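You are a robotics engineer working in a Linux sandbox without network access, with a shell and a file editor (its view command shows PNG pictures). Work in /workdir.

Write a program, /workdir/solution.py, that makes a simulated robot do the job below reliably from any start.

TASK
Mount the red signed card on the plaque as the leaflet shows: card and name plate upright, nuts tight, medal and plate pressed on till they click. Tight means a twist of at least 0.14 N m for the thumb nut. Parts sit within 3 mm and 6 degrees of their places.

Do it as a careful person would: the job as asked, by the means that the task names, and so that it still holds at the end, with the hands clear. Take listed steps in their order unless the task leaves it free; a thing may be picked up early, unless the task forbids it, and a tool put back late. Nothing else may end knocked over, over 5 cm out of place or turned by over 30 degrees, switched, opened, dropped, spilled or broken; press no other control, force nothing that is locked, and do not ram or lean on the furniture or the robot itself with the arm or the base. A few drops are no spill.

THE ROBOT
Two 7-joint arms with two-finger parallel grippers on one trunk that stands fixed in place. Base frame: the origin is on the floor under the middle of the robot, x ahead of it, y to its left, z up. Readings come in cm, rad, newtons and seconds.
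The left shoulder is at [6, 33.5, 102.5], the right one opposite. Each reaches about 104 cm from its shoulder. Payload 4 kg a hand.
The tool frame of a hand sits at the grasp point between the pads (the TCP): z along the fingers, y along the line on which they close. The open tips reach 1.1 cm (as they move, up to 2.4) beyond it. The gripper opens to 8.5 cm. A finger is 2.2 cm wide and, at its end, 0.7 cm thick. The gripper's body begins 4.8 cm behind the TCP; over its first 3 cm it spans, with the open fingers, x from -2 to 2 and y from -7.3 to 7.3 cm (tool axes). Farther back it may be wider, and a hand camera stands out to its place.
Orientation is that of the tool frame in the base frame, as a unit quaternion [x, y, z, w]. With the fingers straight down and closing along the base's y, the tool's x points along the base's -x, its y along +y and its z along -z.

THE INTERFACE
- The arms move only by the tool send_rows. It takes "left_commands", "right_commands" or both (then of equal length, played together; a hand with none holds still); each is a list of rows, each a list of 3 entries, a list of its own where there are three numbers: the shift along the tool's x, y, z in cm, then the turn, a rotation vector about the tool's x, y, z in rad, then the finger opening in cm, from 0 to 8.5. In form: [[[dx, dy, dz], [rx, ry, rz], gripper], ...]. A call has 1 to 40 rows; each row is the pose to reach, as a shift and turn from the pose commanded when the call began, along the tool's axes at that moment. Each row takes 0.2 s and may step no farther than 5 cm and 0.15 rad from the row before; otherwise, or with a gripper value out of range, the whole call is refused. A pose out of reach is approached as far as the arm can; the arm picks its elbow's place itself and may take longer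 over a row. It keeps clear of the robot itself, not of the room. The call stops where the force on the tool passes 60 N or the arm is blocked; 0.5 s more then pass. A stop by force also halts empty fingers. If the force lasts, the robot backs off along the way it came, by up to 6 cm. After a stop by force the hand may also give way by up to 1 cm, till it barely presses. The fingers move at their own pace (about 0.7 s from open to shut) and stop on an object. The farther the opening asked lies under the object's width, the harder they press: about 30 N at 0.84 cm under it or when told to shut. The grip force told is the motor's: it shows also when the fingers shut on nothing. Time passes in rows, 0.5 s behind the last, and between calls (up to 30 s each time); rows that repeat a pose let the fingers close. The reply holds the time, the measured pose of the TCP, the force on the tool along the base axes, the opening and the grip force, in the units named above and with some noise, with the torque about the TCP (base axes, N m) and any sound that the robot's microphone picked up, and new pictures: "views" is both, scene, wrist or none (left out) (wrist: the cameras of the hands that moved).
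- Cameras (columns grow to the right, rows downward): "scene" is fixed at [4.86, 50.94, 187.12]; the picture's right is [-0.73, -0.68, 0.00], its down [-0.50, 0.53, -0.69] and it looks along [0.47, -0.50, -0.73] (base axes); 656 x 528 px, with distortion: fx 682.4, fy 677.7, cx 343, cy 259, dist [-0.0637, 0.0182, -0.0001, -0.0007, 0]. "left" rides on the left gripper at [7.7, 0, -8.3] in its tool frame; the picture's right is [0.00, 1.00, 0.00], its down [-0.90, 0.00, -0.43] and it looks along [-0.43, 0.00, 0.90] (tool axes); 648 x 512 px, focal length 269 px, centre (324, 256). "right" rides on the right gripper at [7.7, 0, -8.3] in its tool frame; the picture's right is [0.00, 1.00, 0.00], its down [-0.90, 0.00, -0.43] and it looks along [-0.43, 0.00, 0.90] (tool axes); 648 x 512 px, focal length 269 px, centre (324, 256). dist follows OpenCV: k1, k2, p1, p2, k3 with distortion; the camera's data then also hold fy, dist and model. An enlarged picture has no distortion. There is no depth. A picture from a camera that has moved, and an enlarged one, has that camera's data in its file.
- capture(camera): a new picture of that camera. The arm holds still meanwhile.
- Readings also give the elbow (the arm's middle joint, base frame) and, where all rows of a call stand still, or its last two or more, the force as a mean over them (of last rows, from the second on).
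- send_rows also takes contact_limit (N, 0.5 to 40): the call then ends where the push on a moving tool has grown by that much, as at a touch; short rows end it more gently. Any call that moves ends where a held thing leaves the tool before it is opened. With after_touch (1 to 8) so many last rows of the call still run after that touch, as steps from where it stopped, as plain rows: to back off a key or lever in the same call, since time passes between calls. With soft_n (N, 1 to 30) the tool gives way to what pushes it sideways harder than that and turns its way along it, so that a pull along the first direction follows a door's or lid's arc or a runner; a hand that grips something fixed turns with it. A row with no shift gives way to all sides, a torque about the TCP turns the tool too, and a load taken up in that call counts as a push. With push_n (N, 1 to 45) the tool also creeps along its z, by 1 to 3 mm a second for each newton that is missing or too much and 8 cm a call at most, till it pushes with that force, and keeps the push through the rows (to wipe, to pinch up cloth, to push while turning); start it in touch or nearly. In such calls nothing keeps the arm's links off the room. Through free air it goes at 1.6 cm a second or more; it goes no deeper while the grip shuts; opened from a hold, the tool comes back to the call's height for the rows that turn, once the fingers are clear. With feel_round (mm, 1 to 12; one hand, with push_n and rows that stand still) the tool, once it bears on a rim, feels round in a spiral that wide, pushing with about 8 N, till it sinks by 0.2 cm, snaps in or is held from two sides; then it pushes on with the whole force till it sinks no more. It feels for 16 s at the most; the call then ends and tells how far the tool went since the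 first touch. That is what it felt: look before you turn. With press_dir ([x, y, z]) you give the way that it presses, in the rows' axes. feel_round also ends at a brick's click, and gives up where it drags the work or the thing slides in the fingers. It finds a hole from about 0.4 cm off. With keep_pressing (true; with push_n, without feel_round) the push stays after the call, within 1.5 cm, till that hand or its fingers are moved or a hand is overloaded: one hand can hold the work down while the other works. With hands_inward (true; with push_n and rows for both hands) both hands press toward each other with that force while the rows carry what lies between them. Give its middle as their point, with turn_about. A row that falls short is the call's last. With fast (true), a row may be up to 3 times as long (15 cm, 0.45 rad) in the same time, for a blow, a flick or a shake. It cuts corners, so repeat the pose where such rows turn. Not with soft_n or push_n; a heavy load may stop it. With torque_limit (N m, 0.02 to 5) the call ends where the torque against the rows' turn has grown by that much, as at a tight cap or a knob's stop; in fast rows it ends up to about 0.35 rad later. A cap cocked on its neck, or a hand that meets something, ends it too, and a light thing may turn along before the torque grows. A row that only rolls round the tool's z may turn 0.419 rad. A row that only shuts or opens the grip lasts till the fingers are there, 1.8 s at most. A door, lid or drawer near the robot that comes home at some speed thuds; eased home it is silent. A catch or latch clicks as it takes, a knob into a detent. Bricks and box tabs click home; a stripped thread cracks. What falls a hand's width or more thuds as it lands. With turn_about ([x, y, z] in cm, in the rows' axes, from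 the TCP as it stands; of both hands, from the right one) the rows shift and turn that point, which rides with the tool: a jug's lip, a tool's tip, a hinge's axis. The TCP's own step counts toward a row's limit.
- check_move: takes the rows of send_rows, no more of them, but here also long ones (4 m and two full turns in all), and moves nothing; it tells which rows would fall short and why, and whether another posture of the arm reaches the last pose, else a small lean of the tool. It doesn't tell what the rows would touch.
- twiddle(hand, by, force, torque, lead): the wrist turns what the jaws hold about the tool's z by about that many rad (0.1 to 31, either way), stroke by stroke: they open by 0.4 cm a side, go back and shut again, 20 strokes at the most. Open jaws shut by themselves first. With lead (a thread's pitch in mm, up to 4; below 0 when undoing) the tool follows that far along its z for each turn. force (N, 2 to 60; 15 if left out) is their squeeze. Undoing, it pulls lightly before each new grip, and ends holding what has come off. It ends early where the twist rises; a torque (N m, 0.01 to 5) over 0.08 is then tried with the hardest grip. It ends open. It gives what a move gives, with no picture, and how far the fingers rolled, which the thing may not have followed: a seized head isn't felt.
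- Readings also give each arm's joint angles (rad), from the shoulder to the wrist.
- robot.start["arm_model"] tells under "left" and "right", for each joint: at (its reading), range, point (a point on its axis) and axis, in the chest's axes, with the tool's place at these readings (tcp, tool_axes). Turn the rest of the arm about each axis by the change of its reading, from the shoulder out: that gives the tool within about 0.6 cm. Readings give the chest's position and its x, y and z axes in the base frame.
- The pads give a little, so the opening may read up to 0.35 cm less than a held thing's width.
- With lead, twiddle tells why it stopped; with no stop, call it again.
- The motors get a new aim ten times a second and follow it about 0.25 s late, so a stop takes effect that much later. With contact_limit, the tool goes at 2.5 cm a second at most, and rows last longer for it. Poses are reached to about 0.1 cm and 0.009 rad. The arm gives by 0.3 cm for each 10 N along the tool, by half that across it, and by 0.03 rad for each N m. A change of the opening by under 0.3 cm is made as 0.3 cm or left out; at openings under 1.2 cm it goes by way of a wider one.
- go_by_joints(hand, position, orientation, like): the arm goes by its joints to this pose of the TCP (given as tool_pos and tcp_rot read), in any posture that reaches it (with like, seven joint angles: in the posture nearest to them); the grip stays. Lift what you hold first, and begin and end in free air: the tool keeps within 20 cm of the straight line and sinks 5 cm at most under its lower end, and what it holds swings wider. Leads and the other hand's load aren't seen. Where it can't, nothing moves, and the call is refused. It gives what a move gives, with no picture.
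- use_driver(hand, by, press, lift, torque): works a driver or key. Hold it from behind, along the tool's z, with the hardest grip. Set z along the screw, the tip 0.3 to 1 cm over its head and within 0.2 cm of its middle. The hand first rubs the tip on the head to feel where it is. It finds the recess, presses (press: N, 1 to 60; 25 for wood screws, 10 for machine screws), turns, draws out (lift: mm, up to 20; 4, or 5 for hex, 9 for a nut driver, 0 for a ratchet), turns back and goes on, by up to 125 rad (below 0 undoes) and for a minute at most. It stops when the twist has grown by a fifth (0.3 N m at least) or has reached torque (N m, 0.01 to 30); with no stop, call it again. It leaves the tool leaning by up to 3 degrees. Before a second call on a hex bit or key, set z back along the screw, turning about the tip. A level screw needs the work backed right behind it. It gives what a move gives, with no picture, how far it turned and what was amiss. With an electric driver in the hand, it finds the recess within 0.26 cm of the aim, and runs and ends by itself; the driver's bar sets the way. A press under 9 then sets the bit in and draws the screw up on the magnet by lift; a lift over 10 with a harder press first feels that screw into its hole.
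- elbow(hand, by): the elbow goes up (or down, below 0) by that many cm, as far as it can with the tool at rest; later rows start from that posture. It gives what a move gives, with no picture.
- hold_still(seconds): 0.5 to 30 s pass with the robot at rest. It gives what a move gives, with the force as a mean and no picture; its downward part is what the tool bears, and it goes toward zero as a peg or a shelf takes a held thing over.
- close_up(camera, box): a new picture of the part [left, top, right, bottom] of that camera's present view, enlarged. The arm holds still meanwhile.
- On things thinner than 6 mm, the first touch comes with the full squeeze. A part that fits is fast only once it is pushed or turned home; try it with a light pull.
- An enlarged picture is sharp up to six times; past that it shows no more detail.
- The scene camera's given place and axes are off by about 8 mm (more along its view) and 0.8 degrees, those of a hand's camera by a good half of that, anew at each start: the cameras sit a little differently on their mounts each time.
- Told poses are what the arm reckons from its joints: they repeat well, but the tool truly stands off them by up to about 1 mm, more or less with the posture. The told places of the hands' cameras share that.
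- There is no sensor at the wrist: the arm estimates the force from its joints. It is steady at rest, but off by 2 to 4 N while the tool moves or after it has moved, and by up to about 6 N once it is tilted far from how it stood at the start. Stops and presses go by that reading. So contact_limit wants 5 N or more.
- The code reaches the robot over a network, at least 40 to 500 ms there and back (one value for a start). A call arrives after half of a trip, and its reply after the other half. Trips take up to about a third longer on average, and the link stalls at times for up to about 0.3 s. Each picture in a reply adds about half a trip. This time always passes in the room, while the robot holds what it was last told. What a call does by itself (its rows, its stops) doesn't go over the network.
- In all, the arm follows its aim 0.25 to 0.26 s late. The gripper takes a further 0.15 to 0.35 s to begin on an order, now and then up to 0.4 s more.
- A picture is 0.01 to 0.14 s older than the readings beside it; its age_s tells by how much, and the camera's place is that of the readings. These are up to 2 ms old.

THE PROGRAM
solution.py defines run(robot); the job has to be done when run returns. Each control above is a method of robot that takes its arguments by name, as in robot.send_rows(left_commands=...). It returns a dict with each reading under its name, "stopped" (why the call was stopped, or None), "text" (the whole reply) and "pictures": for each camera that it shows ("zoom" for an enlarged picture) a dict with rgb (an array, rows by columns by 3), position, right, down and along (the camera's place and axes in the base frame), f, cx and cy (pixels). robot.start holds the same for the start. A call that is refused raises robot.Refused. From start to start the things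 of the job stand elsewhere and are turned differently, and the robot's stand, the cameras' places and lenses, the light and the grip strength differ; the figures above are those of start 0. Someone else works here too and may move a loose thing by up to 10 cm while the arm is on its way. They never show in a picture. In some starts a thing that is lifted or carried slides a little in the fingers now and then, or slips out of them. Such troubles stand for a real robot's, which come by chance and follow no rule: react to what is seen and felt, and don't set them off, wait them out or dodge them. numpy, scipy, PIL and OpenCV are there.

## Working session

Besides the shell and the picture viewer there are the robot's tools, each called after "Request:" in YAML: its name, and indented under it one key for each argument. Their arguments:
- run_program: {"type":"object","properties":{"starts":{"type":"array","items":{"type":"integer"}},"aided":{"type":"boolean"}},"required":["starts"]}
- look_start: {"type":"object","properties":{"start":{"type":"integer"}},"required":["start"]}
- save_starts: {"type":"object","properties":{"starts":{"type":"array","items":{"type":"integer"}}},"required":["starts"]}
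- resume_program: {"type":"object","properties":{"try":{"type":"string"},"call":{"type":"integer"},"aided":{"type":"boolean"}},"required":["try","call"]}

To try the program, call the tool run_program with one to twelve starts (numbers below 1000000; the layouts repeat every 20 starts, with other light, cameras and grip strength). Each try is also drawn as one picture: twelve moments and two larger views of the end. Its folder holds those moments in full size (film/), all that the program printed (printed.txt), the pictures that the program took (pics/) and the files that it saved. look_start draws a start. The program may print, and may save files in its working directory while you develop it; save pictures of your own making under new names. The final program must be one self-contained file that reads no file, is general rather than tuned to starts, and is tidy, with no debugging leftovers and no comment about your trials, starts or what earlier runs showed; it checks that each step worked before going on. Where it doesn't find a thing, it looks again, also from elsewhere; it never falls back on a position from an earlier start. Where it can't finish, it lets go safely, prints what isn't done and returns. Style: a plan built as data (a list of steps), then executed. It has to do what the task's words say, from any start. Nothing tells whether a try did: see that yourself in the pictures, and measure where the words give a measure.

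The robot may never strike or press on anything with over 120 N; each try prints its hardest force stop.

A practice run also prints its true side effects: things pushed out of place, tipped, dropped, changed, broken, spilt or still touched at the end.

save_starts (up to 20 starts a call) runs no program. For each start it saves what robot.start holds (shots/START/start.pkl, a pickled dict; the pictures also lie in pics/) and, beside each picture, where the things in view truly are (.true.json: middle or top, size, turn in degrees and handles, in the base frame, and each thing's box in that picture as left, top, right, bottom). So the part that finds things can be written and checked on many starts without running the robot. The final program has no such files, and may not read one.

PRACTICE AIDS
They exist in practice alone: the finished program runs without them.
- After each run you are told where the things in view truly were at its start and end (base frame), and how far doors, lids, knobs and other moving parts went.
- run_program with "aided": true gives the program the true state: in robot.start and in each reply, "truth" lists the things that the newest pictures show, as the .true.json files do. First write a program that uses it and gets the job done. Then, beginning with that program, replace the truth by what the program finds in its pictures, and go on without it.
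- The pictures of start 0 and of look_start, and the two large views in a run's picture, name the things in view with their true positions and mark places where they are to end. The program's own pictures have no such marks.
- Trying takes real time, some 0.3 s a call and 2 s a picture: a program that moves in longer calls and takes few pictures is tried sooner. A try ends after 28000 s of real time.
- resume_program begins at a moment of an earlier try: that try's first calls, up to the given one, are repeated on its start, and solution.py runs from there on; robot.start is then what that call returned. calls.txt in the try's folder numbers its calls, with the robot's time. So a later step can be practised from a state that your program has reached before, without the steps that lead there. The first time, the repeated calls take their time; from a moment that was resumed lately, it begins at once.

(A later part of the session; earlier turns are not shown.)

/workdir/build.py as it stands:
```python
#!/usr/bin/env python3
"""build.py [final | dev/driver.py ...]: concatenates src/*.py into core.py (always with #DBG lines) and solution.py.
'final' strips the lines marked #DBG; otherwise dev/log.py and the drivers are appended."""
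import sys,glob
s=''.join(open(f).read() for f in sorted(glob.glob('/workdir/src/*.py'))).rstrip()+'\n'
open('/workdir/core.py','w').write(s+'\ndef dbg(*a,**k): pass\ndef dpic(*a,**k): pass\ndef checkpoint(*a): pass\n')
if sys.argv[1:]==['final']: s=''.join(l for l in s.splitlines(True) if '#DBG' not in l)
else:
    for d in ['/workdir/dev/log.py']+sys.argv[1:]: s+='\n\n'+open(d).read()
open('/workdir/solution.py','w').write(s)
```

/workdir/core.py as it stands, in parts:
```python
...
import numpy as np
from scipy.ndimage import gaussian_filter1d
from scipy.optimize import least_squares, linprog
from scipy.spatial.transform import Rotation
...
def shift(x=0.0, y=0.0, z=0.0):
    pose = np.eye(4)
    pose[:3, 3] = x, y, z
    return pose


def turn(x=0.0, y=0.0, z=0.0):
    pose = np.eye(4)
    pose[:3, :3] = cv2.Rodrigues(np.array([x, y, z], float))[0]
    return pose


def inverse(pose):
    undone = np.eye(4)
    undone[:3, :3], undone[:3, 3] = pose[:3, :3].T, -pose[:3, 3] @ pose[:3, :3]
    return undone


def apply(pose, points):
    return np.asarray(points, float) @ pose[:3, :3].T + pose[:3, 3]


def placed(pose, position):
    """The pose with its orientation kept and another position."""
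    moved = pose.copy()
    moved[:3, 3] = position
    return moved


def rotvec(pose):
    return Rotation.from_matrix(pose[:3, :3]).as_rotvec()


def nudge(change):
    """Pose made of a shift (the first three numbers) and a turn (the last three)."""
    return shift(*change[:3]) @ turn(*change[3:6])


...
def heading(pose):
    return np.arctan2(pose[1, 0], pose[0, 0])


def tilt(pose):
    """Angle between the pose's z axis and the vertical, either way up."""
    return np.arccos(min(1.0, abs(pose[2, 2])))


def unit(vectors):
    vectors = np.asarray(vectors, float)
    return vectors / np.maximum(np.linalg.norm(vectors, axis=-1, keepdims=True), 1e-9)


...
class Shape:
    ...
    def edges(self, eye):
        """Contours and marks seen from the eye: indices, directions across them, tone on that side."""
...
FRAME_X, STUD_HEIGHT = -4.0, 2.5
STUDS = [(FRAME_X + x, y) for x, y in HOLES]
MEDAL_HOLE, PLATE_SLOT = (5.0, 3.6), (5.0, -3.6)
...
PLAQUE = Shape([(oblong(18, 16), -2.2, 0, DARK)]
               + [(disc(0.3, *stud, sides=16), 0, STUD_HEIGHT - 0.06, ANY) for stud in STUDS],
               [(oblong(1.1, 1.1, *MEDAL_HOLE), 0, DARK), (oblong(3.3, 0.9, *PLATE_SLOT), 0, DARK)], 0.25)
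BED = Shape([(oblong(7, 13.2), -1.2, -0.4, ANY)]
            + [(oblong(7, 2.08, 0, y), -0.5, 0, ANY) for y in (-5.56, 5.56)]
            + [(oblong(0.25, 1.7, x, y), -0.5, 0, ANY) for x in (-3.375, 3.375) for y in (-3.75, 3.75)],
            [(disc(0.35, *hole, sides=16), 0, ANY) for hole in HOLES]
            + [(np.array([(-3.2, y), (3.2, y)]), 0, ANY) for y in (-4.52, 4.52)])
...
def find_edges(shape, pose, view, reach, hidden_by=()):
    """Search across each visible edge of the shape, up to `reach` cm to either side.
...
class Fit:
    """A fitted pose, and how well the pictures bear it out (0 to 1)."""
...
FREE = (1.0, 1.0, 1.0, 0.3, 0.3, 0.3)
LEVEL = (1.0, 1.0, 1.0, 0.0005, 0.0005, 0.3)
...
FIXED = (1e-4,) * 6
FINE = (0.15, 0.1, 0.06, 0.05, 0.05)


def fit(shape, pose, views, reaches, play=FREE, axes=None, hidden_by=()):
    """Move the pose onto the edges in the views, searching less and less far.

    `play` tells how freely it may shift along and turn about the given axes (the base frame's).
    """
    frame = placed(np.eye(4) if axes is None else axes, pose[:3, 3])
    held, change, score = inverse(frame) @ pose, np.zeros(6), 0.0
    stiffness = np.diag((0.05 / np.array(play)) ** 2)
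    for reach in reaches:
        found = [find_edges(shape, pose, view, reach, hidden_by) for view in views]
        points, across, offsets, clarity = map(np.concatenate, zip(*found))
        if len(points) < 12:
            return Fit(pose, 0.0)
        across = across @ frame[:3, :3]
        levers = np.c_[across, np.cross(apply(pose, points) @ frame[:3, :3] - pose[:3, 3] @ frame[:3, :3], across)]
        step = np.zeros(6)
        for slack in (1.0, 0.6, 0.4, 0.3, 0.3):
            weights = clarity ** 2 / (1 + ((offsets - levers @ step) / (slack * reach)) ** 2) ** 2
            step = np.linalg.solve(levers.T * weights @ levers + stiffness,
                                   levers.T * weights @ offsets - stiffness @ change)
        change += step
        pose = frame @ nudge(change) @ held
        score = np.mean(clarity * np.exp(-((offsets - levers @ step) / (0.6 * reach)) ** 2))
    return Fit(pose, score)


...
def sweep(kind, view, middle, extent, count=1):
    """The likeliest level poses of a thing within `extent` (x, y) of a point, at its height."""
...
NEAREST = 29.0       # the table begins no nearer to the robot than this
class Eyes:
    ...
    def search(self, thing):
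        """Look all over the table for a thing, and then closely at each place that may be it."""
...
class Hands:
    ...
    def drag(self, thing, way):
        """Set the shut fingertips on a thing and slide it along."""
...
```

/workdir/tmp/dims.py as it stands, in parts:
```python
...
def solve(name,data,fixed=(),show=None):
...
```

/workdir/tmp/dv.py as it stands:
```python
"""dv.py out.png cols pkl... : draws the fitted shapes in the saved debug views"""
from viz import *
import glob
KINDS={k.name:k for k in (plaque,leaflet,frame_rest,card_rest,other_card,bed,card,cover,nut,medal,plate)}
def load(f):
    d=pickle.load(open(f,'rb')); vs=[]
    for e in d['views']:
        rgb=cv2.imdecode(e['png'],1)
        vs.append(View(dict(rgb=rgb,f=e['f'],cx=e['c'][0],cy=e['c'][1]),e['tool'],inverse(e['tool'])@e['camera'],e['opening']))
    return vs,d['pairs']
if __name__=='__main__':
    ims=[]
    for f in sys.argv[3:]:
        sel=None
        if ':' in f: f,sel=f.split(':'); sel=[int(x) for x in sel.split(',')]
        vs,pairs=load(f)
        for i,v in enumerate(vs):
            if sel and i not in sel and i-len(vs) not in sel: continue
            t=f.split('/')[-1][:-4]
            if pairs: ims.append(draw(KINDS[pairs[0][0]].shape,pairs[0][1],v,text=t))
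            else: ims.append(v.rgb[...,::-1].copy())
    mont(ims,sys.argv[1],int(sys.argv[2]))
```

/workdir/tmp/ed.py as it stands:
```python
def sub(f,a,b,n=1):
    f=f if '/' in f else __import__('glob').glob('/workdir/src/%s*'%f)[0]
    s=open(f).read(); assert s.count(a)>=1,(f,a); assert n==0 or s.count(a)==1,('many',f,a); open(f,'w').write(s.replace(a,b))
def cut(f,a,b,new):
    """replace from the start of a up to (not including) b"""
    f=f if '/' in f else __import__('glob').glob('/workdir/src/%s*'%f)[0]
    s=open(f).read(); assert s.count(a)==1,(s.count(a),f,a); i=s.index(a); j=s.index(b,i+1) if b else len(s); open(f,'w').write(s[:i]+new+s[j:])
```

```bash
cd /workdir && grep -h "does not sit home" -B3 runs/018_start8{0,1,7,9}/log.txt | cut -c1-170; grep -h "not where it was" -B1 runs/018_start8{3,7,8}/log.txt | grep confirm | cut -c1-150; awk '/STEP 9/{f=1} f' runs/018_start88/log.txt | grep -v "plaque\|sighting" | head -24 | cut -c1-250
```

```text
1469 #428 press right sank 0.17 F [-9.500 -7.000 43.800] 2
1479 #436 plaque right [56.65 -8.11 95.15|-88.4° t0.2°] 0.48
1479 #436 accept name plate score 0.42 aside 0.03 rise 0.56 deg 4.46 [0.003 -0.031 0.341]
1479 #436 SETBACK the name plate does not sit home
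--
1116 #546 insert red card rise 0.17 off [0.067 0.019] F [-1.800 0.500 7.500] N 16.70
1125 #554 plaque right [39.59 -13.92 95.16|-96.1° t0.3°] 0.37
1125 #554 accept red card score 0.47 aside 0.12 rise 0.44 deg 2.57 [-0.025 0.119 0.241]
1125 #554 SETBACK the red card does not sit home
--
 335 #190 insert red card rise 0.20 off [-0.011 0.007] F [-0.200 -0.100 5.200] N 18.90
 344 #198 plaque right [50.33 6.92 95.11|-92.3° t0.2°] 0.47
 344 #198 accept red card score 0.65 aside 0.10 rise 0.50 deg 2.42 [0.001 -0.100 0.289]
 344 #198 SETBACK the red card does not sit home
--
 579 #350 insert red card rise 0.20 off [0.054 -0.006] F [0.700 1.300 4.900] N 16.60
 588 #358 plaque right [48.60 -13.78 95.22|-90.8° t0.2°] 0.55
 588 #358 accept red card score 0.79 aside 0.08 rise 0.50 deg 2.56 [0.004 0.081 0.274]
 588 #358 SETBACK the red card does not sit home
 730 #266 confirm thumb nut [0.000 0.000 -0.002] [0.009 -0.002 -0.000] joint 0.36 own 0.14
 650 #291 confirm thumb nut [0.000 -0.000 0.000] [0.015 0.055 -0.599] joint 0.53 own 0.13
4621 #1850 confirm cover [0.001 0.000 0.001] [0.039 0.014 -0.000] joint 0.46 own 0.13
4673 #1884 confirm thumb nut [0.042 -0.045 0.003] [3.301 1.579 1.221] joint 0.40 own 0.15
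4923 #1920 confirm thumb nut [-0.002 0.001 -0.003] [0.003 -0.182 0.341] joint 0.44 own 0.13
5497 #2067 confirm thumb nut [0.018 -0.001 -0.033] [-0.219 0.385 2.186] joint 0.29 own 0.18
5741 #2186 confirm thumb nut [0.011 0.028 -0.068] [0.046 0.009 -3.287] joint 0.34 own 0.23
5486 #2063 STEP 9 screw thumb nut 4 down tight
5486 #2063 plan thumb nut left relay w 2.06 held [-0.35 -0.00 1.56|39.2° t135.0°] pick [68.52 34.76 96.13|27.8° t119.4°] place [36.99 26.10 96.50|1.0° t149.3°]
5497 #2067 confirm thumb nut [0.018 -0.001 -0.033] [-0.219 0.385 2.186] joint 0.29 own 0.18
5497 #2067 SETBACK the thumb nut is not where it was
5506 #2073 inspect left thumb nut [70.287 34.194 95.624] -> [69.95 34.71 92.50|111.6° t93.4°] fit 0.40 colour 0.27 above -1.55
5544 #2093 inspect left thumb nut [58.406 51.467 94.606] -> [57.45 54.42 98.76|126.6° t99.1°] fit 0.54 colour 0.25 above 4.71
5556 #2099 inspect left thumb nut [57.450 54.418 98.759] -> [59.89 54.39 102.09|-3.6° t78.2°] fit 0.42 colour 0.24 above 7.85
5572 #2105 inspect left thumb nut [69.163 33.975 94.606] -> [69.83 34.73 92.70|159.8° t97.7°] fit 0.36 colour 0.28 above -1.33
5592 #2112 inspect right thumb nut [69.422 -25.011 94.606] -> [66.56 -24.03 95.07|-37.4° t102.9°] fit 0.38 colour 0.28 above 1.03
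5605 #2118 inspect right thumb nut [66.564 -24.025 95.070] -> [63.28 -26.93 99.61|-0.9° t73.7°] fit 0.73 colour 0.20 above 5.32
5615 #2124 inspect right thumb nut [69.358 -21.675 94.606] -> [69.83 -21.83 94.49|0.2° t93.9°] fit 0.32 colour 0.26 above 0.43
5658 #2152 inspect left thumb nut [60.866 52.027 94.606] -> [58.39 55.05 97.78|-6.6° t101.6°] fit 0.36 colour 0.23 above 3.78
5670 #2158 inspect left thumb nut [55.542 47.750 94.606] -> [56.93 51.62 94.09|-3.0° t68.3°] fit 0.39 colour 0.24 above -0.26
5680 #2164 inspect left thumb nut [60.748 46.430 94.606] -> [62.97 49.29 96.92|77.2° t82.5°] fit 0.51 colour 0.28 above 2.77
5692 #2170 inspect left thumb nut [62.967 49.293 96.920] -> [64.75 50.33 101.73|-3.7° t71.1°] fit 0.39 colour 0.28 above 7.41
5705 #2176 inspect left thumb nut [69.323 34.355 94.606] -> [69.87 34.81 92.92|-131.7° t101.1°] fit 0.43 colour 0.26 above -1.12
5705 #2176 SETBACK there is no way to take the thumb nut as it lies
5722 #2182 inspect left thumb nut [70.561 34.829 93.452] -> [69.81 34.36 94.36|102.4° t97.1°] fit 0.41 colour 0.28 above 0.34
5722 #2182 plan thumb nut left relay w 2.06 held [-0.95 0.00 1.96|0.0° t135.0°] pick [68.88 35.38 96.06|29.0° t121.6°] place [35.06 20.99 96.52|-119.0° t149.4°]
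5741 #2186 confirm thumb nut [0.011 0.028 -0.068] [0.046 0.009 -3.287] joint 0.34 own 0.23
5741 #2186 SETBACK the thumb nut is not where it was
5748 #2190    > send_rows left hand out of reach, approached as far as the arm can: row 1 (row 1: joint 3, 5 at its end (1 is at the shoulder); short by 3.2 cm and 0.052 rad)
5748 #2190 SHORT left [63.58 30.90 103.77|0.8° t159.9°] [65.71 39.21 100.78|0.8° t159.1°] [2.902 -0.480 3.075 1.421 3.053 -0.890 -2.920] (np.float64(17.70203316119872), np.float64(0.9532513600827974), np.float64(-0.08521007232129099))
5749 #2191    > send_rows left hand out of reach, approached as far as the arm can: row 2 (row 2: joint 3, 5 at its end (1 is at the shoulder); short by 2.2 cm and 0.052 rad)
```

```bash
cd /workdir && grep -h " insert " runs/018*/log.txt runs/017*/log.txt | awk '{k=$4" "$5; for(i=1;i<=NF;i++) if($i=="rise") r[k]=r[k]" "$(i+1)} END{for(k in r) print k":"r[k]}'; grep -h " accept red" runs/018*/log.txt | cut -c12-120; awk '/STEP 4/{f=1} f' runs/018_start88/log.txt | grep "SHORT\|out of reach\|plan red" | head -5 | cut -c1-260
python - <<'E'
import re,glob,numpy as np
R={}
for f in glob.glob('/workdir/runs/01[78]*/log.txt'):
    for l in open(f):
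        m=re.search(r'inspect \w+ (.*?) \[.*t([\d.]+)°\] fit ([\d.]+) colour ([\d.]+) above (-?[\d.]+)',l)
        if m: R.setdefault(m[1],[]).append([float(x) for x in m.groups()[1:]])
for k,r in R.items():
    r=np.array(r); print(k,len(r))
    H=np.histogram2d(r[:,1],r[:,2],[[0,.3,.35,.4,.45,.5,.6,1],[0,.24,.27,.3,.33,.36,.4,1]])[0].astype(int)
    if k in('thumb nut','name plate','football medal','medal'): print(H)
    else: print('  fit',H.sum(1),'colour',H.sum(0))
E
```

```text
name plate: 0.20 0.49 0.12 0.24 0.31 0.13 0.23 0.15 0.31 0.31
medal rise: 0.23 0.17 0.58 0.24 0.21 0.20 0.17 0.44 0.17 0.69 0.37 0.31 0.31
card bed: -0.05 2.42 0.02 0.03 -0.02 0.02 0.04 0.02 -0.03 -0.03 0.03 0.11 0.11 -0.06 -0.06 0.01 0.01
thumb nut: 0.50 0.56 0.63 0.53 0.60 0.69 0.58 0.58 0.55 0.58 0.56 0.65 0.54 0.61 0.67 0.63 0.57 0.50 0.61 0.61 0.62 0.61 0.66 0.56 0.55 0.57 0.61 0.62 0.57 0.54 0.65 0.58 0.54 0.69 0.61 0.61 0.54 0.54 0.62 0.62 0.62 0.62 0.56 0.56 0.57 0.57 0.57 0.57 0.62 0.62
cover rise: 0.04 0.03 -0.00 -0.03 -0.00 0.04 -0.05 0.00 0.03 0.01 0.01 -0.01 -0.01
red card: 0.29 0.20 0.17 0.16 0.19 0.20 0.13 0.15 0.25 0.19 0.20 0.11 0.25 0.05 0.20 0.20 0.08 0.18 0.26 0.26 0.35 0.16 0.16 0.16
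ccept red card score 0.83 aside 0.08 rise 0.10 deg 0.60 [-0.075 -0.015 0.085]
ccept red card score 0.47 aside 0.12 rise 0.44 deg 2.57 [-0.025 0.119 0.241]
ccept red card score 0.58 aside 0.07 rise 0.19 deg 0.93 [-0.012 0.073 0.125]
ccept red card score 0.72 aside 0.03 rise 0.08 deg 0.27 [0.009 -0.029 0.066]
ccept red card score 0.73 aside 0.06 rise 0.19 deg 1.61 [0.005 -0.064 0.124]
ccept red card score 0.68 aside 0.06 rise 0.08 deg 0.21 [0.046 0.039 0.073]
ccept red card score 0.51 aside 0.06 rise 0.04 deg 0.65 [-0.032 0.052 0.019]
ccept red card score 0.65 aside 0.10 rise 0.50 deg 2.42 [0.001 -0.100 0.289]
ccept red card score 0.74 aside 0.02 rise 0.09 deg 0.30 [-0.003 0.019 0.065]
accept red card score 0.54 aside 0.08 rise 0.16 deg 1.19 [0.012 -0.081 0.105]
ccept red card score 0.79 aside 0.08 rise 0.50 deg 2.56 [0.004 0.081 0.274]
ccept red card score 0.79 aside 0.16 rise 0.09 deg 0.37 [0.096 -0.124 0.075]
ccept red card score 0.78 aside 0.06 rise 0.11 deg 0.53 [0.042 -0.043 0.059]
4411 #1703 plan red card right final w 6.35 held [0.00 0.00 1.41|90.0° t180.0°] pick [43.03 -31.27 96.79|-0.2° t179.3°] place [40.51 0.96 97.75|-5.9° t179.8°]
4422 #1710 plan red card right final w 6.35 held [0.00 0.00 1.41|90.0° t180.0°] pick [43.03 -31.27 96.79|-0.2° t179.3°] place [40.66 0.91 97.66|-6.2° t179.8°]
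4461 #1740 plan red card right final w 6.35 held [0.00 0.00 1.41|90.0° t180.0°] pick [43.04 -31.64 96.68|2.2° t179.8°] place [40.65 0.90 97.68|-6.4° t179.8°]
4477 #1750    > send_rows right hand out of reach, approached as far as the arm can: row 12 (row 12: joint 1 at its end (1 is at the shoulder); short by 1.0 cm and 0.0 rad)
4478 #1751    > elbow right hand out of reach, approached as far as the arm can: row 1
plaque 14
  fit [ 0  0  2  0  2 10  0] colour [ 0  0  0  0  0  0 14]
red card 30
  fit [ 0  1  0  0  0  2 27] colour [ 0  0  0  0  0  0 30]
blue card 14
  fit [ 0  0  0  0  0  0 14] colour [ 0  0  0  0  0  0 14]
medal 14
[[ 0  0  0  0  0  0  0]
 [ 0  0  0  0  0  0  0]
 [ 0  0  0  0  0  0  0]
 [ 0  0  0  0  0  0  0]
 [ 0  0  0  0  0  0  0]
 [ 0  0  0  0  0  1  2]
 [ 0  0  0  0  0  0 11]]
name plate 20
[[ 1  0  0  0  0  0  0]
 [ 0  0  0  0  0  0  0]
 [ 0  0  0  0  0  0  0]
 [ 0  0  0  0  0  0  0]
 [ 0  0  0  0  0  0  3]
 [ 0  0  0  0  0  0 11]
 [ 0  0  0  0  0  0  5]]
cover 194
  fit [17  1  1  2 94 68 11] colour [  0   0   0   1  32   4 157]
card bed 101
  fit [ 1  0  1  6 34 51  8] colour [  0   0   0   1   0   0 100]
thumb nut 143
[[ 1  0  1  0  0  0  0]
 [ 1  2  0  0  0  0  0]
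 [ 2  2  4  0  0  0  0]
 [ 2  4  4  4  0  0  0]
 [ 0  8  1  2  0  0  1]
 [ 2 11  3  0  0  0  5]
 [ 3  1  2  0  3  2 72]]
```

```bash
cd /workdir && awk '/STEP 4/{f=1} f' runs/018_start88/log.txt | sed -n 16,60p | grep -v "inspect\|plaque\|sighting" | cut -c1-240 | head -16; grep -h "inspect .* thumb nut" runs/01[78]*/log.txt | awk '{c=$(NF-2); if (c>=0.29 && c<0.41) print}' | cut -c1-150; grep -c "elbow.*out of reach" runs/018*/log.txt
```

```text
4473 #1749 hold red card FIRM 0.73[-0.019 -0.013 -0.002]0.01 0.74[-0.012 -0.017 -0.018]0.14
4477 #1750    > send_rows right hand out of reach, approached as far as the arm can: row 12 (row 12: joint 1 at its end (1 is at the shoulder); short by 1.0 cm and 0.0 rad)
4478 #1751    > elbow right hand out of reach, approached as far as the arm can: row 1
4478 #1751 SHORT right [40.69 0.88 99.37|-6.4° t179.8°] [41.16 -3.08 100.63|-4.1° t179.7°] [3.060 -0.813 1.648 1.520 0.813 1.546 -1.471] (np.float64(17.230823912566713), np.float64(1.2551684589986163), np.float64(0.892587085407482))
4480 #1752    > send_rows right hand out of reach, approached as far as the arm can: row 3 (row 3: joint 1 at its end (1 is at the shoulder); short by 1.9 cm and 0.017 rad)
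4481 #1753    > elbow right hand out of reach, approached as far as the arm can: row 1
4481 #1753 SHORT right [40.69 0.88 99.37|-6.4° t179.8°] [41.21 -3.05 100.78|-4.6° t179.7°] [3.061 -0.808 1.658 1.515 0.806 1.543 -1.470] (np.float64(17.230823912566713), np.float64(1.2551684589986163), np.float64(0.892587085407482))
4481 #1753 SETBACK the right hand fell short of its goal
4483 #1755    > send_rows right hand out of reach, approached as far as the arm can: row 1 (row 1: joint 1 at its end (1 is at the shoulder); short by 1.1 cm and 0.07 rad)
4484 #1756    > elbow right hand out of reach, approached as far as the arm can: row 1
4484 #1756 SHORT right [41.72 14.52 98.47|61.0° t179.9°] [41.38 -2.99 102.28|-4.6° t179.2°] [3.060 -0.784 1.653 1.487 0.791 1.560 -1.452] (np.float64(7.763309252272904), np.float64(1.4511437579756234), np.float64(-0.1348628242009962))
4485 #1757    > send_rows right hand out of reach, approached as far as the arm can: row 1 (row 1: joint 1 at its end (1 is at the shoulder); short by 1.0 cm and 0.07 rad)
4486 #1758    > elbow right hand out of reach, approached as far as the arm can: row 1
4486 #1758 SHORT right [41.72 14.52 98.47|61.0° t179.9°] [41.46 -2.92 102.32|-4.1° t178.8°] [3.056 -0.780 1.658 1.485 0.782 1.552 -1.435] (np.float64(7.763309252272904), np.float64(1.4511437579756234), np.float64(-0.1348628242009962))
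4487 #1759    > send_rows right hand out of reach, approached as far as the arm can: row 1 (row 1: joint 1 at its end (1 is at the shoulder); short by 2.9 cm and 0.105 rad)
4488 #1760    > elbow right hand out of reach, approached as far as the arm can: row 1
 320 #148 inspect left thumb nut [69.471 24.550 94.519] -> [70.04 24.96 92.31|-145.3° t102.9°] fit 0.44 colour 0.30 above -1.63
 433 #204 inspect left thumb nut [69.626 24.803 94.519] -> [70.06 24.94 92.28|-125.5° t103.9°] fit 0.44 colour 0.29 above -1.67
 499 #236 inspect left thumb nut [69.237 25.298 94.519] -> [70.12 25.03 92.03|114.6° t101.8°] fit 0.44 colour 0.30 above -1.91
 714 #338 inspect left thumb nut [69.283 24.526 94.542] -> [70.04 24.91 92.43|144.4° t107.6°] fit 0.46 colour 0.31 above -1.52
 804 #376 inspect left thumb nut [69.283 24.526 94.542] -> [70.07 24.96 92.17|144.0° t104.1°] fit 0.44 colour 0.31 above -1.79
 893 #422 inspect left thumb nut [63.313 45.474 97.707] -> [65.01 44.85 102.48|6.9° t78.5°] fit 0.47 colour 0.31 above 8.33
 959 #452 inspect left thumb nut [69.403 25.450 94.542] -> [70.08 24.98 92.08|-140.7° t101.7°] fit 0.43 colour 0.29 above -1.89
1010 #478 inspect left thumb nut [69.297 24.523 94.542] -> [70.10 25.05 92.02|-139.4° t102.2°] fit 0.42 colour 0.32 above -1.95
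 313 #138 inspect left thumb nut [48.574 14.762 94.567] -> [48.15 14.69 93.92|95.6° t89.7°] fit 0.77 colour 0.35 above -0.11
1480 #614 inspect left thumb nut [59.838 14.294 94.603] -> [59.24 14.31 94.02|81.3° t90.5°] fit 0.76 colour 0.34 above -0.03
1499 #627 inspect right thumb nut [59.920 14.150 94.424] -> [59.29 14.27 94.06|-103.4° t90.2°] fit 0.74 colour 0.37 above 0.01
1529 #646 inspect left thumb nut [58.632 13.716 95.198] -> [59.72 9.95 94.45|6.7° t16.1°] fit 0.60 colour 0.35 above -0.08
 282 #135 inspect left thumb nut [42.247 31.378 94.495] -> [41.94 31.19 94.00|-72.3° t89.6°] fit 0.76 colour 0.37 above 0.05
runs/018_start80/log.txt:0
runs/018_start81/log.txt:44
runs/018_start82/log.txt:0
runs/018_start83/log.txt:0
runs/018_start84/log.txt:0
runs/018_start85/log.txt:0
runs/018_start86/log.txt:0
runs/018_start87/log.txt:0
runs/018_start88/log.txt:16
runs/018_start89/log.txt:0
runs/018_start90/log.txt:0
runs/018_start91/log.txt:0
```

```bash
cd /workdir
cd tmp && cat > t_table.py <<'E'
from dv import *
def table(views):
    inner = sorted(views, key=lambda view: abs(view.eye[1]))[:2]
    guesses=[sweep(plaque, view, view.eye + [10, 0, -drop], (26, 28))[0] for view in inner for drop in range(32, 62, 3)]
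    guesses=sorted(guesses,key=lambda g:-g.score)[:8]
    fits=[fit(PLAQUE, g.pose@turn(z=q*np.pi/2), views, (1.5, 1.0, 0.8, 0.8), LEVEL) for g in guesses for q in range(4)]
    return sorted(fits,key=lambda f:-f.score)
for f in sorted(glob.glob('../runs/01[578]*/dbg/001[4-8]_overview.pkl')):
    vs,_=load(f); t=time.time(); F=table(vs)
    print(f[8:19],*['%.2f:%.1f/%.0f'%(x.score,x.pose[2,3]-95.2,np.degrees(heading(x.pose))) for x in F[:12:2]],'%.1fs'%(time.time()-t))
E
python t_table.py; cat > t_pol.py <<'E'
from dv import *
for f in ['81/dbg/0637_inspect_cover','88/dbg/0210_inspect_card_bed','88/dbg/0228_inspect_card_bed','80/dbg/0436_accept_name_plate','81/dbg/0554_accept_red_card']:
    vs,pairs=load('../runs/018_start'+f+'.pkl'); k=KINDS[pairs[0][0]]; p=pairs[0][1]
    print(f,[round(fit(k.shape,p,[v],(0.06,),FIXED).score,2) for v in vs])
    for v in vs:
        s=unit(p[:3,3]-v.eye); g=fit(k.shape,p,[v],(0.3,0.2,*FINE)); print('  own %.2f'%g.score,(g.pose-p)[:3,3],np.degrees(rotvec(g.pose@inverse(p))))
        for d in(-.5,-.25,.25,.5):
            g=fit(k.shape,shift(*s*d)@p,vs,FINE); print('    ',d,'%.2f'%g.score,(g.pose-p)[:3,3],np.degrees(rotvec(g.pose@inverse(p))))
E
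python t_pol.py
```

```text
015_start64 0.74:0.3/-86 0.74:0.3/-86 0.57:0.3/94 0.57:0.3/94 0.50:-3.3/4 0.48:0.3/4 7.3s
015_start65 0.67:-0.9/-89 0.67:-0.9/-89 0.58:7.4/91 0.55:7.3/-89 0.55:7.3/91 0.53:2.7/1 7.7s
017_start60 0.70:0.5/-89 0.56:2.8/-89 0.47:4.8/91 0.46:0.5/-179 0.44:0.7/1 0.42:6.9/0 8.5s
017_start66 0.63:0.0/-92 0.63:0.1/-91 0.56:0.1/89 0.52:0.0/88 0.47:4.1/89 0.45:4.0/-89 6.9s
017_start67 0.65:0.2/-93 0.62:-0.1/-92 0.58:0.1/87 0.51:3.5/-92 0.50:6.4/90 0.49:5.9/-92 7.4s
018_start80 0.71:0.1/-89 0.71:0.1/-89 0.57:2.3/91 0.56:0.2/91 0.54:2.7/-90 0.52:1.5/-90 7.0s
018_start81 0.67:0.3/-97 0.59:0.3/-97 0.58:0.3/-97 0.50:0.3/83 0.50:3.2/83 0.50:0.3/83 6.7s
018_start82 0.64:0.1/-99 0.59:-1.5/-98 0.47:-3.5/171 0.46:0.1/171 0.46:0.3/-98 0.45:-1.5/81 6.9s
018_start83 0.74:0.9/-174 0.68:0.9/-174 0.58:0.9/6 0.50:5.5/-84 0.49:13.7/92 0.48:6.3/96 7.3s
018_start84 0.68:1.1/-86 0.67:1.1/-86 0.55:1.1/94 0.55:1.1/94 0.49:-1.4/4 0.48:-2.3/4 6.8s
018_start85 0.72:-0.6/-89 0.71:-0.6/-89 0.58:7.2/91 0.55:7.3/-89 0.54:2.5/1 0.52:-0.6/91 8.2s
018_start86 0.54:-1.7/-92 0.53:-1.8/-91 0.48:-1.7/89 0.47:9.0/179 0.46:3.7/-90 0.45:3.8/89 8.0s
018_start87 0.68:0.2/-92 0.68:0.2/-92 0.55:0.0/88 0.49:-0.1/-1 0.48:4.1/-92 0.47:3.9/-92 8.5s
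018_start88 0.69:0.2/-96 0.69:0.3/-96 0.69:0.2/-96 0.55:0.3/84 0.55:0.3/84 0.54:0.3/84 7.2s
018_start89 0.74:0.1/-91 0.74:0.1/-91 0.57:4.5/-1 0.54:0.1/89 0.54:0.2/89 0.53:-4.3/179 6.9s
018_start90 0.80:0.3/95 0.80:0.3/95 0.63:0.3/-85 0.63:0.3/-85 0.53:0.2/-175 0.52:0.3/5 7.8s
018_start91 0.69:0.1/-86 0.69:0.1/-86 0.54:0.0/94 0.50:5.9/-89 0.46:-0.1/-176 0.46:-2.0/4 6.9s
81/dbg/0637_inspect_cover [np.float64(0.28), np.float64(0.66)]
  own 0.47 [-0.058  0.028 -0.102] [ 0.612 -0.042  0.176]
     -0.5 0.46 [ 0.006 -0.001 -0.001] [-0.002  0.071 -0.008]
     -0.25 0.46 [-0.001  0.     0.003] [0.001 0.012 0.001]
     0.25 0.46 [-0.002  0.001  0.003] [ 0.001 -0.005  0.003]
     0.5 0.46 [-0.003  0.     0.001] [-0.    -0.036  0.007]
  own 0.68 [ 0.022 -0.018 -0.067] [ 0.211 -0.149  0.03 ]
     -0.5 0.46 [-0.053  0.008  0.038] [-0.015 -0.564  0.051]
     -0.25 0.46 [-0.009  0.001  0.008] [ 0.01  -0.086  0.012]
     0.25 0.46 [-0.001  0.     0.003] [0.001 0.011 0.001]
     0.5 0.46 [-0.     0.     0.002] [0.001 0.015 0.001]
88/dbg/0210_inspect_card_bed [np.float64(0.3), np.float64(0.69)]
  own 0.58 [ 0.077 -0.09   0.081] [0.747 1.069 0.349]
     -0.5 0.46 [ 0.071 -0.048  0.116] [0.573 0.561 0.232]
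     -0.25 0.45 [ 0.001 -0.     0.   ] [-0.017  0.023  0.007]
     0.25 0.46 [-0.003  0.    -0.001] [ 0.044 -0.086 -0.03 ]
     0.5 0.39 [-0.047 -0.115 -0.218] [-0.573  0.482  0.319]
  own 0.67 [-0.022 -0.022  0.062] [0.723 0.212 0.153]
     -0.5 0.41 [-0.021 -0.03   0.08 ] [0.249 0.423 0.169]
     -0.25 0.45 [-0.001  0.    -0.   ] [ 0.019 -0.033 -0.013]
     0.25 0.47 [-0.014  0.     0.   ] [ 0.191 -0.419 -0.149]
     0.5 0.36 [ 0.098  0.065 -0.185] [0.267 0.622 0.17 ]
88/dbg/0228_inspect_card_bed [np.float64(0.71), np.float64(0.29)]
  own 0.68 [-0.008 -0.01   0.033] [0.535 0.177 0.133]
     -0.5 0.49 [ 0.069 -0.044  0.11 ] [0.321 0.503 0.185]
     -0.25 0.47 [-0.003 -0.     0.001] [ 0.036 -0.083 -0.027]
     0.25 0.40 [ 0.089  0.063 -0.19 ] [-0.129  0.405  0.035]
     0.5 0.40 [ 0.092  0.067 -0.19 ] [-0.067  0.477  0.095]
  own 0.61 [ 0.075 -0.084  0.065] [0.459 1.063 0.316]
     -0.5 0.49 [ 0.069 -0.043  0.112] [0.31  0.491 0.191]
     -0.25 0.48 [ 0.068 -0.043  0.108] [0.307 0.514 0.181]
     0.25 0.47 [-0.003 -0.     0.001] [ 0.039 -0.091 -0.029]
     0.5 0.37 [-0.04  -0.114 -0.239] [-0.945  0.781  0.213]
80/dbg/0436_accept_name_plate [np.float64(0.46), np.float64(0.47)]
  own 0.52 [-0.106 -0.018 -0.373] [-3.365  3.003  0.621]
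     -0.5 0.44 [ 0.037 -0.118  0.152] [-3.707 -1.407  0.544]
     -0.25 0.41 [ 0.006 -0.034 -0.004] [1.387 1.691 0.129]
     0.25 0.42 [ 0. -0. -0.] [0.034 0.051 0.012]
     0.5 0.41 [0.03  0.029 0.141] [-3.43  -1.324  0.478]
  own 0.56 [ 0.011  0.009 -0.271] [-5.071  1.685  0.711]
     -0.5 0.45 [0.002 0.154 0.053] [-3.429  0.081  0.588]
     -0.25 0.44 [-0.     0.15   0.044] [-3.476  0.123  0.607]
     0.25 0.42 [ 0.001 -0.003 -0.006] [0.202 0.494 0.076]
     0.5 0.39 [ 0.018 -0.104  0.044] [4.307 2.684 0.137]
81/dbg/0554_accept_red_card [np.float64(0.44), np.float64(0.61)]
  own 0.80 [0.035 0.015 0.107] [ 0.107 -0.174 -0.017]
     -0.5 0.49 [-0.    -0.005  0.113] [ 2.016 -1.265  0.256]
     -0.25 0.47 [ 0.001 -0.001 -0.001] [ 0.02  -0.044 -0.006]
     0.25 0.46 [ 0.034 -0.005  0.002] [ 0.03  -0.107  0.005]
     0.5 0.49 [ 0.016 -0.005  0.048] [ 0.659 -1.753  0.261]
  own 0.76 [-0.013 -0.081  0.11 ] [ 0.578 -0.243 -0.031]
     -0.5 0.44 [ 0.014 -0.054  0.118] [-0.407  0.56   0.364]
     -0.25 0.47 [ 0. -0. -0.] [ 0.005 -0.008  0.   ]
     0.25 0.49 [-0.008  0.002  0.005] [0.013 0.375 0.065]
     0.5 0.50 [-0.016  0.004 -0.006] [0.206 0.608 0.199]
```

```bash
cd /workdir/tmp && cat > t_inc.py <<'E'
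from dv import *
for s in sys.argv[1:]:
    log={int(l.split('#')[1].split()[0]):l for l in open(f'../runs/{s}/log.txt') if ' inspect ' in l or ' accept ' in l}
    out=[]
    for f in sorted(glob.glob(f'../runs/{s}/dbg/*inspect*.pkl'))[:34]:
        n=int(f.split('/')[-1][:4]); vs,pairs=load(f); k=KINDS[pairs[0][0]]; p=pairs[0][1]
        g=[fit(k.shape,p,[v],(0.2,*FINE),(.2,.2,.2,.01,.01,.01)) for v in vs]
        if min(x.score for x in g)<.45 or ' colour 0.2' in log[n] or ' colour 0.3' in log[n]: continue
        r=[unit(x.pose[:3,3]-v.eye) for x,v in zip(g,vs)]; nn=unit(np.cross(*r)); nn*=np.sign(nn[0])
        side=np.sign(np.cross(vs[0].eye-vs[1].eye,nn)[2])
        out.append('%s%s@%.0f,%.0f:%+.2f'%(log[n].split()[3][0],k.name.split()[-1][:3],*p[:2,3],side*nn@(g[0].pose-g[1].pose)[:3,3]))
    print(s,*out)
E
python t_inc.py 018_start88 018_start81 018_start80 018_start84 018_start89
```

```text
018_start88 rpla@40,-3:+0.01 rcar@43,-31:+0.02 rcar@43,-21:+0.00 rmed@31,-40:+0.01 rpla@53,-25:+0.01 lcov@42,25:-0.04 lbed@42,14:-0.02 lnut@32,12:-0.06 lnut@32,22:-0.04 lnut@41,32:-0.05 lbed@41,10:-0.11 lbed@42,10:-0.11 lbed@43,10:-0.08 lbed@44,10:-0.07 lbed@44,10:-0.10 lbed@44,10:-0.08 lbed@41,10:-0.11 lbed@43,10:-0.09 lbed@42,10:-0.04 lbed@44,10:-0.10 lbed@43,10:-0.09 lbed@44,10:-0.08 lbed@44,10:-0.09 lbed@43,10:-0.08 lbed@44,10:-0.09 lbed@43,10:-0.08 lbed@41,10:-0.06 lbed@42,10:-0.06
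018_start81 rpla@40,-14:-0.07 rcar@42,-41:-0.09 rcar@42,-30:-0.06 rmed@32,-30:-0.05 rpla@41,-49:-0.06 lcov@42,15:+0.06 lbed@42,5:-0.03 lnut@32,7:+0.04 rnut@32,-1:-0.05 rnut@42,-39:-0.00 rpla@40,-14:-0.07 rcar@42,-41:-0.04 rcar@42,-30:-0.03 rmed@32,-30:-0.05 rpla@33,-53:-0.05 lcov@42,15:+0.05 lbed@42,5:+0.04 lnut@32,7:+0.04 rnut@32,-1:-0.02
018_start80 rpla@57,-8:+0.00 rcar@56,-34:-0.01 rcar@56,-24:-0.05 rmed@43,-23:-0.04 rpla@47,-45:+0.05 lcov@57,20:-0.01 lbed@57,10:+0.03 lnut@61,27:-0.02 lnut@43,8:-0.02 lnut@44,1:-0.02 lnut@43,27:-0.01 rnut@44,1:-0.02 rnut@43,8:-0.04 rpla@53,-13:+0.02
018_start84 lpla@44,6:-0.02 rcar@48,-21:+0.00 rcar@48,-11:-0.02 rmed@38,-29:-0.03 rpla@38,-16:+0.00 lcov@47,35:+0.02 lbed@47,25:-0.01 lnut@33,41:+0.00 lnut@33,25:-0.02 lnut@36,18:+0.01 lnut@47,42:+0.02 lnut@40,27:-0.01
018_start89 rpla@49,-14:+0.02 rcar@52,-41:+0.00 rcar@53,-30:+0.01 rmed@44,-51:+0.02 rpla@44,-34:-0.02 lcov@52,15:-0.03 lbed@51,5:-0.00 lnut@42,2:-0.05 lnut@41,8:-0.03 rnut@55,-2:+0.01 lnut@58,22:-0.01 lbed@51,5:-0.00 rcar@49,-13:-0.00 rcar@49,-13:+0.00 rcar@49,-10:+0.01 lcov@50,5:-0.04 rnut@42,2:+0.00 lnut@60,10:+0.01 lnut@46,10:-0.01 lnut@46,10:-0.01
```

```bash
cd /workdir && cp -r src tmp/src_018 && cp core.py tmp/core_018.py && cd tmp && python - <<'E'
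from ed import *
sub('10','from scipy.ndimage import gaussian_filter1d\n','from scipy.linalg import block_diag, null_space\nfrom scipy.ndimage import gaussian_filter1d\n')
cut('40','def fit(shape, pose, views',None,'''def discords(pose, views):
    """The ways in which views can disagree about a thing's place that no other place would settle."""
    sights = [unit(pose[:3, 3] - view.eye) for view in views]
    ways = null_space(np.vstack([block_diag(*sights), np.tile(np.eye(3), len(views))]), 1e-6)
    return np.split(ways, len(views))


def fit(shape, pose, views, reaches, play=FREE, axes=None, hidden_by=()):
    """Move the pose onto the edges in the views, searching less and less far.

    `play` tells how freely it may shift along and turn about the given axes (the base frame's).
    The cameras stand a little off their told places, so the views need not agree exactly.
    """
    frame, ways = placed(np.eye(4) if axes is None else axes, pose[:3, 3]), discords(pose, views)
    stiffness = np.diag((0.05 / np.r_[play, np.full(ways[0].shape[1], DISCORD)]) ** 2)
    held, change, score = inverse(frame) @ pose, np.zeros(len(stiffness)), 0.0
    for reach in reaches:
        found = [find_edges(shape, shift(*way @ change[6:]) @ pose, view, reach, hidden_by)
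                 for view, way in zip(views, ways)]
        points, across, offsets, clarity = map(np.concatenate, zip(*found))
        if len(points) < 12:
            return Fit(pose, 0.0)
        across = across @ frame[:3, :3]
        levers = np.c_[across, np.cross((apply(pose, points) - pose[:3, 3]) @ frame[:3, :3], across),
                       np.vstack([edges[1] @ way for edges, way in zip(found, ways)])]
        step = np.zeros(len(change))
        for slack in (1.0, 0.6, 0.4, 0.3, 0.3):
            weights = clarity ** 2 / (1 + ((offsets - levers @ step) / (slack * reach)) ** 2) ** 2
            step = np.linalg.solve(levers.T * weights @ levers + stiffness,
                                   levers.T * weights @ offsets - stiffness @ change)
        change += step
        pose = frame @ nudge(change) @ held
        score = np.mean(clarity * np.exp(-((offsets - levers @ step) / (0.6 * reach)) ** 2))
    return Fit(pose, score)


''')
sub('40','FINE = (0.15, 0.1, 0.06, 0.05, 0.05)\n','FINE = (0.15, 0.1, 0.06, 0.05, 0.05)\nDISCORD = 0.025\n')
E
cd .. && ./build.py && cd tmp && cat > t_acc.py <<'E'
"""re-fit the saved accept views with the old and the new fitter; scatter of the parts on the plaque"""
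from dv import *
import core_018 as old
SEAT={'card bed':[shift(FRAME_X,0,1.2)],'red card':[shift(FRAME_X,0,1.1)],'cover':[shift(FRAME_X,0,1.8)],'thumb nut':[shift(*s,3.2) for s in STUDS],'medal':[shift(*MEDAL_HOLE,.8)],'name plate':[shift(*PLATE_SLOT,.8)]}
R={}
for f in sorted(glob.glob('../runs/018*/dbg/*accept*.pkl')):
    vs,pairs=load(f); k=KINDS[pairs[0][0]]; p,b=pairs[0][1],pairs[1][1]
    seat=min(SEAT[k.name],key=lambda s:np.linalg.norm((b@s-p)[:3,3])); row=[]
    for F in(old.fit,fit):
        B=F(PLAQUE,b,vs,(0.3,0.2,*FINE),LEVEL,hidden_by=[(k.shape,p),(BED,b@SEAT['card bed'][0])])
        g=max((F(k.shape,shift(z=r)@B.pose@seat@turn(z=t),vs,(0.3,0.2,*FINE)) for r in(0,.4) for t in((0,.17,.34) if k is nut else (0,))),key=lambda g:g.score)
        e=inverse(B.pose@seat)@g.pose; row+=[B.score,g.score,*e[:3,3],np.degrees(tilt(e))]
    R.setdefault(k.name,[]).append(row)
for k,r in R.items():
    r=np.array(r); print(k,len(r))
    for a in(r[:,:6],r[:,6:]): print('   min',a[:,:2].min(0),'mean',a.mean(0),'std',a[:,2:].std(0),'max',a[:,4:].max(0))
E
python t_acc.py; python t_pol.py | grep -v "^    *-\?0.5\|own"
```

```text
card bed 10
   min [0.376 0.386] mean [ 0.493  0.48   0.006 -0.025  0.025  0.677] std [0.043 0.035 0.051 0.221] max [0.121 1.14 ]
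   min [0.44  0.468] mean [ 0.518  0.507  0.006 -0.025  0.025  0.639] std [0.035 0.034 0.027 0.193] max [0.076 0.92 ]
red card 13
   min [0.357 0.469] mean [ 0.492  0.679  0.009 -0.017  0.123  0.894] std [0.043 0.072 0.084 0.911] max [0.288 2.556]
   min [0.41  0.643] mean [ 0.525  0.751  0.012 -0.013  0.125  0.802] std [0.042 0.064 0.09  0.984] max [0.303 2.695]
cover 9
   min [0.435 0.56 ] mean [0.511 0.618 0.019 0.007 0.051 0.762] std [0.03  0.037 0.036 0.421] max [0.129 1.42 ]
   min [0.464 0.574] mean [0.52  0.642 0.017 0.007 0.018 0.52 ] std [0.03  0.041 0.022 0.258] max [0.049 0.986]
thumb nut 34
   min [0.381 0.457] mean [ 0.469  0.628 -0.004 -0.01   0.005  2.012] std [0.02  0.027 0.045 1.098] max [0.087 5.676]
   min [0.396 0.533] mean [ 0.497  0.662 -0.007 -0.008 -0.004  1.845] std [0.021 0.025 0.04  0.86 ] max [0.06  3.623]
medal 7
   min [0.362 0.405] mean [ 0.432  0.434 -0.006  0.001  0.107  3.624] std [0.023 0.021 0.038 0.475] max [0.16 4.61]
   min [0.382 0.409] mean [ 0.455  0.44  -0.008 -0.001  0.109  3.669] std [0.022 0.012 0.036 0.482] max [0.162 4.492]
name plate 8
   min [0.353 0.423] mean [ 0.414  0.48  -0.003 -0.018  0.095  1.718] std [0.014 0.019 0.098 1.233] max [0.341 4.406]
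   min [0.355 0.422] mean [ 0.42   0.497  0.003 -0.022  0.05   1.135] std [0.013 0.024 0.043 0.654] max [0.109 2.604]
81/dbg/0637_inspect_cover [np.float64(0.28), np.float64(0.66)]
     -0.25 0.47 [-0.052  0.002  0.026] [-0.227 -0.39   0.067]
     0.25 0.47 [-0.052  0.002  0.025] [-0.228 -0.389  0.067]
     -0.25 0.47 [-0.053  0.003  0.026] [-0.223 -0.394  0.068]
     0.25 0.47 [-0.052  0.002  0.025] [-0.228 -0.388  0.067]
88/dbg/0210_inspect_card_bed [np.float64(0.3), np.float64(0.69)]
     -0.25 0.60 [ 0.025 -0.052  0.073] [0.738 0.617 0.267]
     0.25 0.60 [ 0.025 -0.051  0.073] [0.738 0.613 0.266]
     -0.25 0.60 [ 0.025 -0.052  0.073] [0.739 0.616 0.267]
     0.25 0.56 [ 0.038 -0.036  0.034] [0.317 0.572 0.214]
88/dbg/0228_inspect_card_bed [np.float64(0.71), np.float64(0.29)]
     -0.25 0.62 [ 0.033 -0.051  0.073] [0.456 0.766 0.317]
     0.25 0.47 [ 0.049  0.017 -0.107] [-0.266 -0.816 -0.364]
     -0.25 0.62 [ 0.033 -0.051  0.073] [0.456 0.766 0.317]
     0.25 0.62 [ 0.033 -0.051  0.073] [0.452 0.768 0.319]
80/dbg/0436_accept_name_plate [np.float64(0.46), np.float64(0.47)]
     -0.25 0.53 [-0.027  0.002 -0.227] [-4.787  1.273  0.793]
     0.25 0.53 [-0.027  0.002 -0.227] [-4.79   1.279  0.796]
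     -0.25 0.53 [-0.027  0.002 -0.227] [-4.788  1.272  0.795]
     0.25 0.53 [-0.027  0.002 -0.227] [-4.788  1.278  0.795]
81/dbg/0554_accept_red_card [np.float64(0.44), np.float64(0.61)]
     -0.25 0.72 [ 0.01  -0.008  0.065] [-0.235 -0.127 -0.028]
     0.25 0.72 [ 0.01  -0.008  0.065] [-0.235 -0.127 -0.028]
     -0.25 0.72 [ 0.01  -0.008  0.065] [-0.234 -0.126 -0.028]
     0.25 0.72 [ 0.01  -0.008  0.065] [-0.236 -0.127 -0.028]
```

```bash
cd /workdir/tmp && python dv.py a.png 4 $(ls ../runs/018_start8{0,6}/dbg/*accept_medal.pkl) $(ls ../runs/018_start8{0,6}/dbg/*inspect_medal.pkl) ; python -c "
import cv2; im=cv2.imread('a.png'); cv2.imwrite('a.png',cv2.resize(im,None,fx=.65,fy=.65,interpolation=cv2.INTER_AREA))"; grep -h "accept medal\|accept name\| press " ../runs/018*/log.txt | grep -v STEP | cut -c10-120
```

```text
 press right sank 0.20 F [-5.900 -4.300 39.200] 1
 accept medal score 0.45 aside 0.04 rise 0.21 deg 3.89 [-0.022 0.031 0.106]
 press right sank 0.17 F [-9.500 -7.000 43.800] 2
 accept name plate score 0.42 aside 0.03 rise 0.56 deg 4.46 [0.003 -0.031 0.341]
 press right sank 0.06 F [-9.100 -3.700 47.000] 2
 accept name plate score 0.54 aside 0.03 rise 0.11 deg 0.92 [-0.010 -0.030 0.068]
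 press right sank -0.10 F [-14.000 -8.300 57.200] 1
 accept medal score 0.41 aside 0.01 rise 0.27 deg 5.29 [0.002 -0.014 0.130]
 press right sank 0.19 F [-8.900 -5.900 44.100] 2
 accept name plate score 0.49 aside 0.01 rise 0.09 deg 1.14 [0.013 -0.005 0.075]
 press right sank 0.21 F [-6.000 -5.600 43.700] 1
 accept medal score 0.45 aside 0.04 rise 0.13 deg 4.36 [0.037 -0.004 0.032]
 press right sank 0.24 F [-6.000 -8.300 47.700] 2
 accept name plate score 0.46 aside 0.04 rise 0.09 deg 2.89 [0.005 -0.035 -0.003]
 press right sank 0.21 F [-8.600 -4.400 44.100] 1
 accept medal score 0.43 aside 0.03 rise 0.25 deg 5.26 [0.014 -0.028 0.134]
 press right sank 0.28 F [-5.900 -4.100 46.600] 2
 accept name plate score 0.45 aside 0.04 rise 0.13 deg 1.80 [0.009 -0.038 0.050]
 press left sank 0.17 F [-4.400 6.400 40.300] 1
 accept medal score 0.42 aside 0.04 rise 0.20 deg 3.42 [-0.036 0.002 0.111]
 press left sank -0.11 F [-9.700 9.900 59.100] 2
 accept name plate score 0.42 aside 0.03 rise 0.15 deg 1.00 [-0.027 -0.018 0.103]
 press right sank -0.11 F [0.700 0.200 3.200] 1
 accept medal score 0.45 aside 0.03 rise 0.26 deg 3.73 [-0.026 -0.012 0.160]
 press right sank 0.20 F [-1.400 -0.900 4.500] 2
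 accept name plate score 0.51 aside 0.02 rise 0.08 deg 0.96 [0.007 -0.014 0.039]
 press left sank 0.20 F [-5.300 5.900 41.500] 1
 accept medal score 0.44 aside 0.03 rise 0.18 deg 3.59 [-0.014 0.028 0.075]
 press left sank -0.09 F [-10.600 5.800 53.600] 2
 accept name plate score 0.55 aside 0.03 rise 0.13 deg 1.40 [-0.022 0.025 0.085]
```

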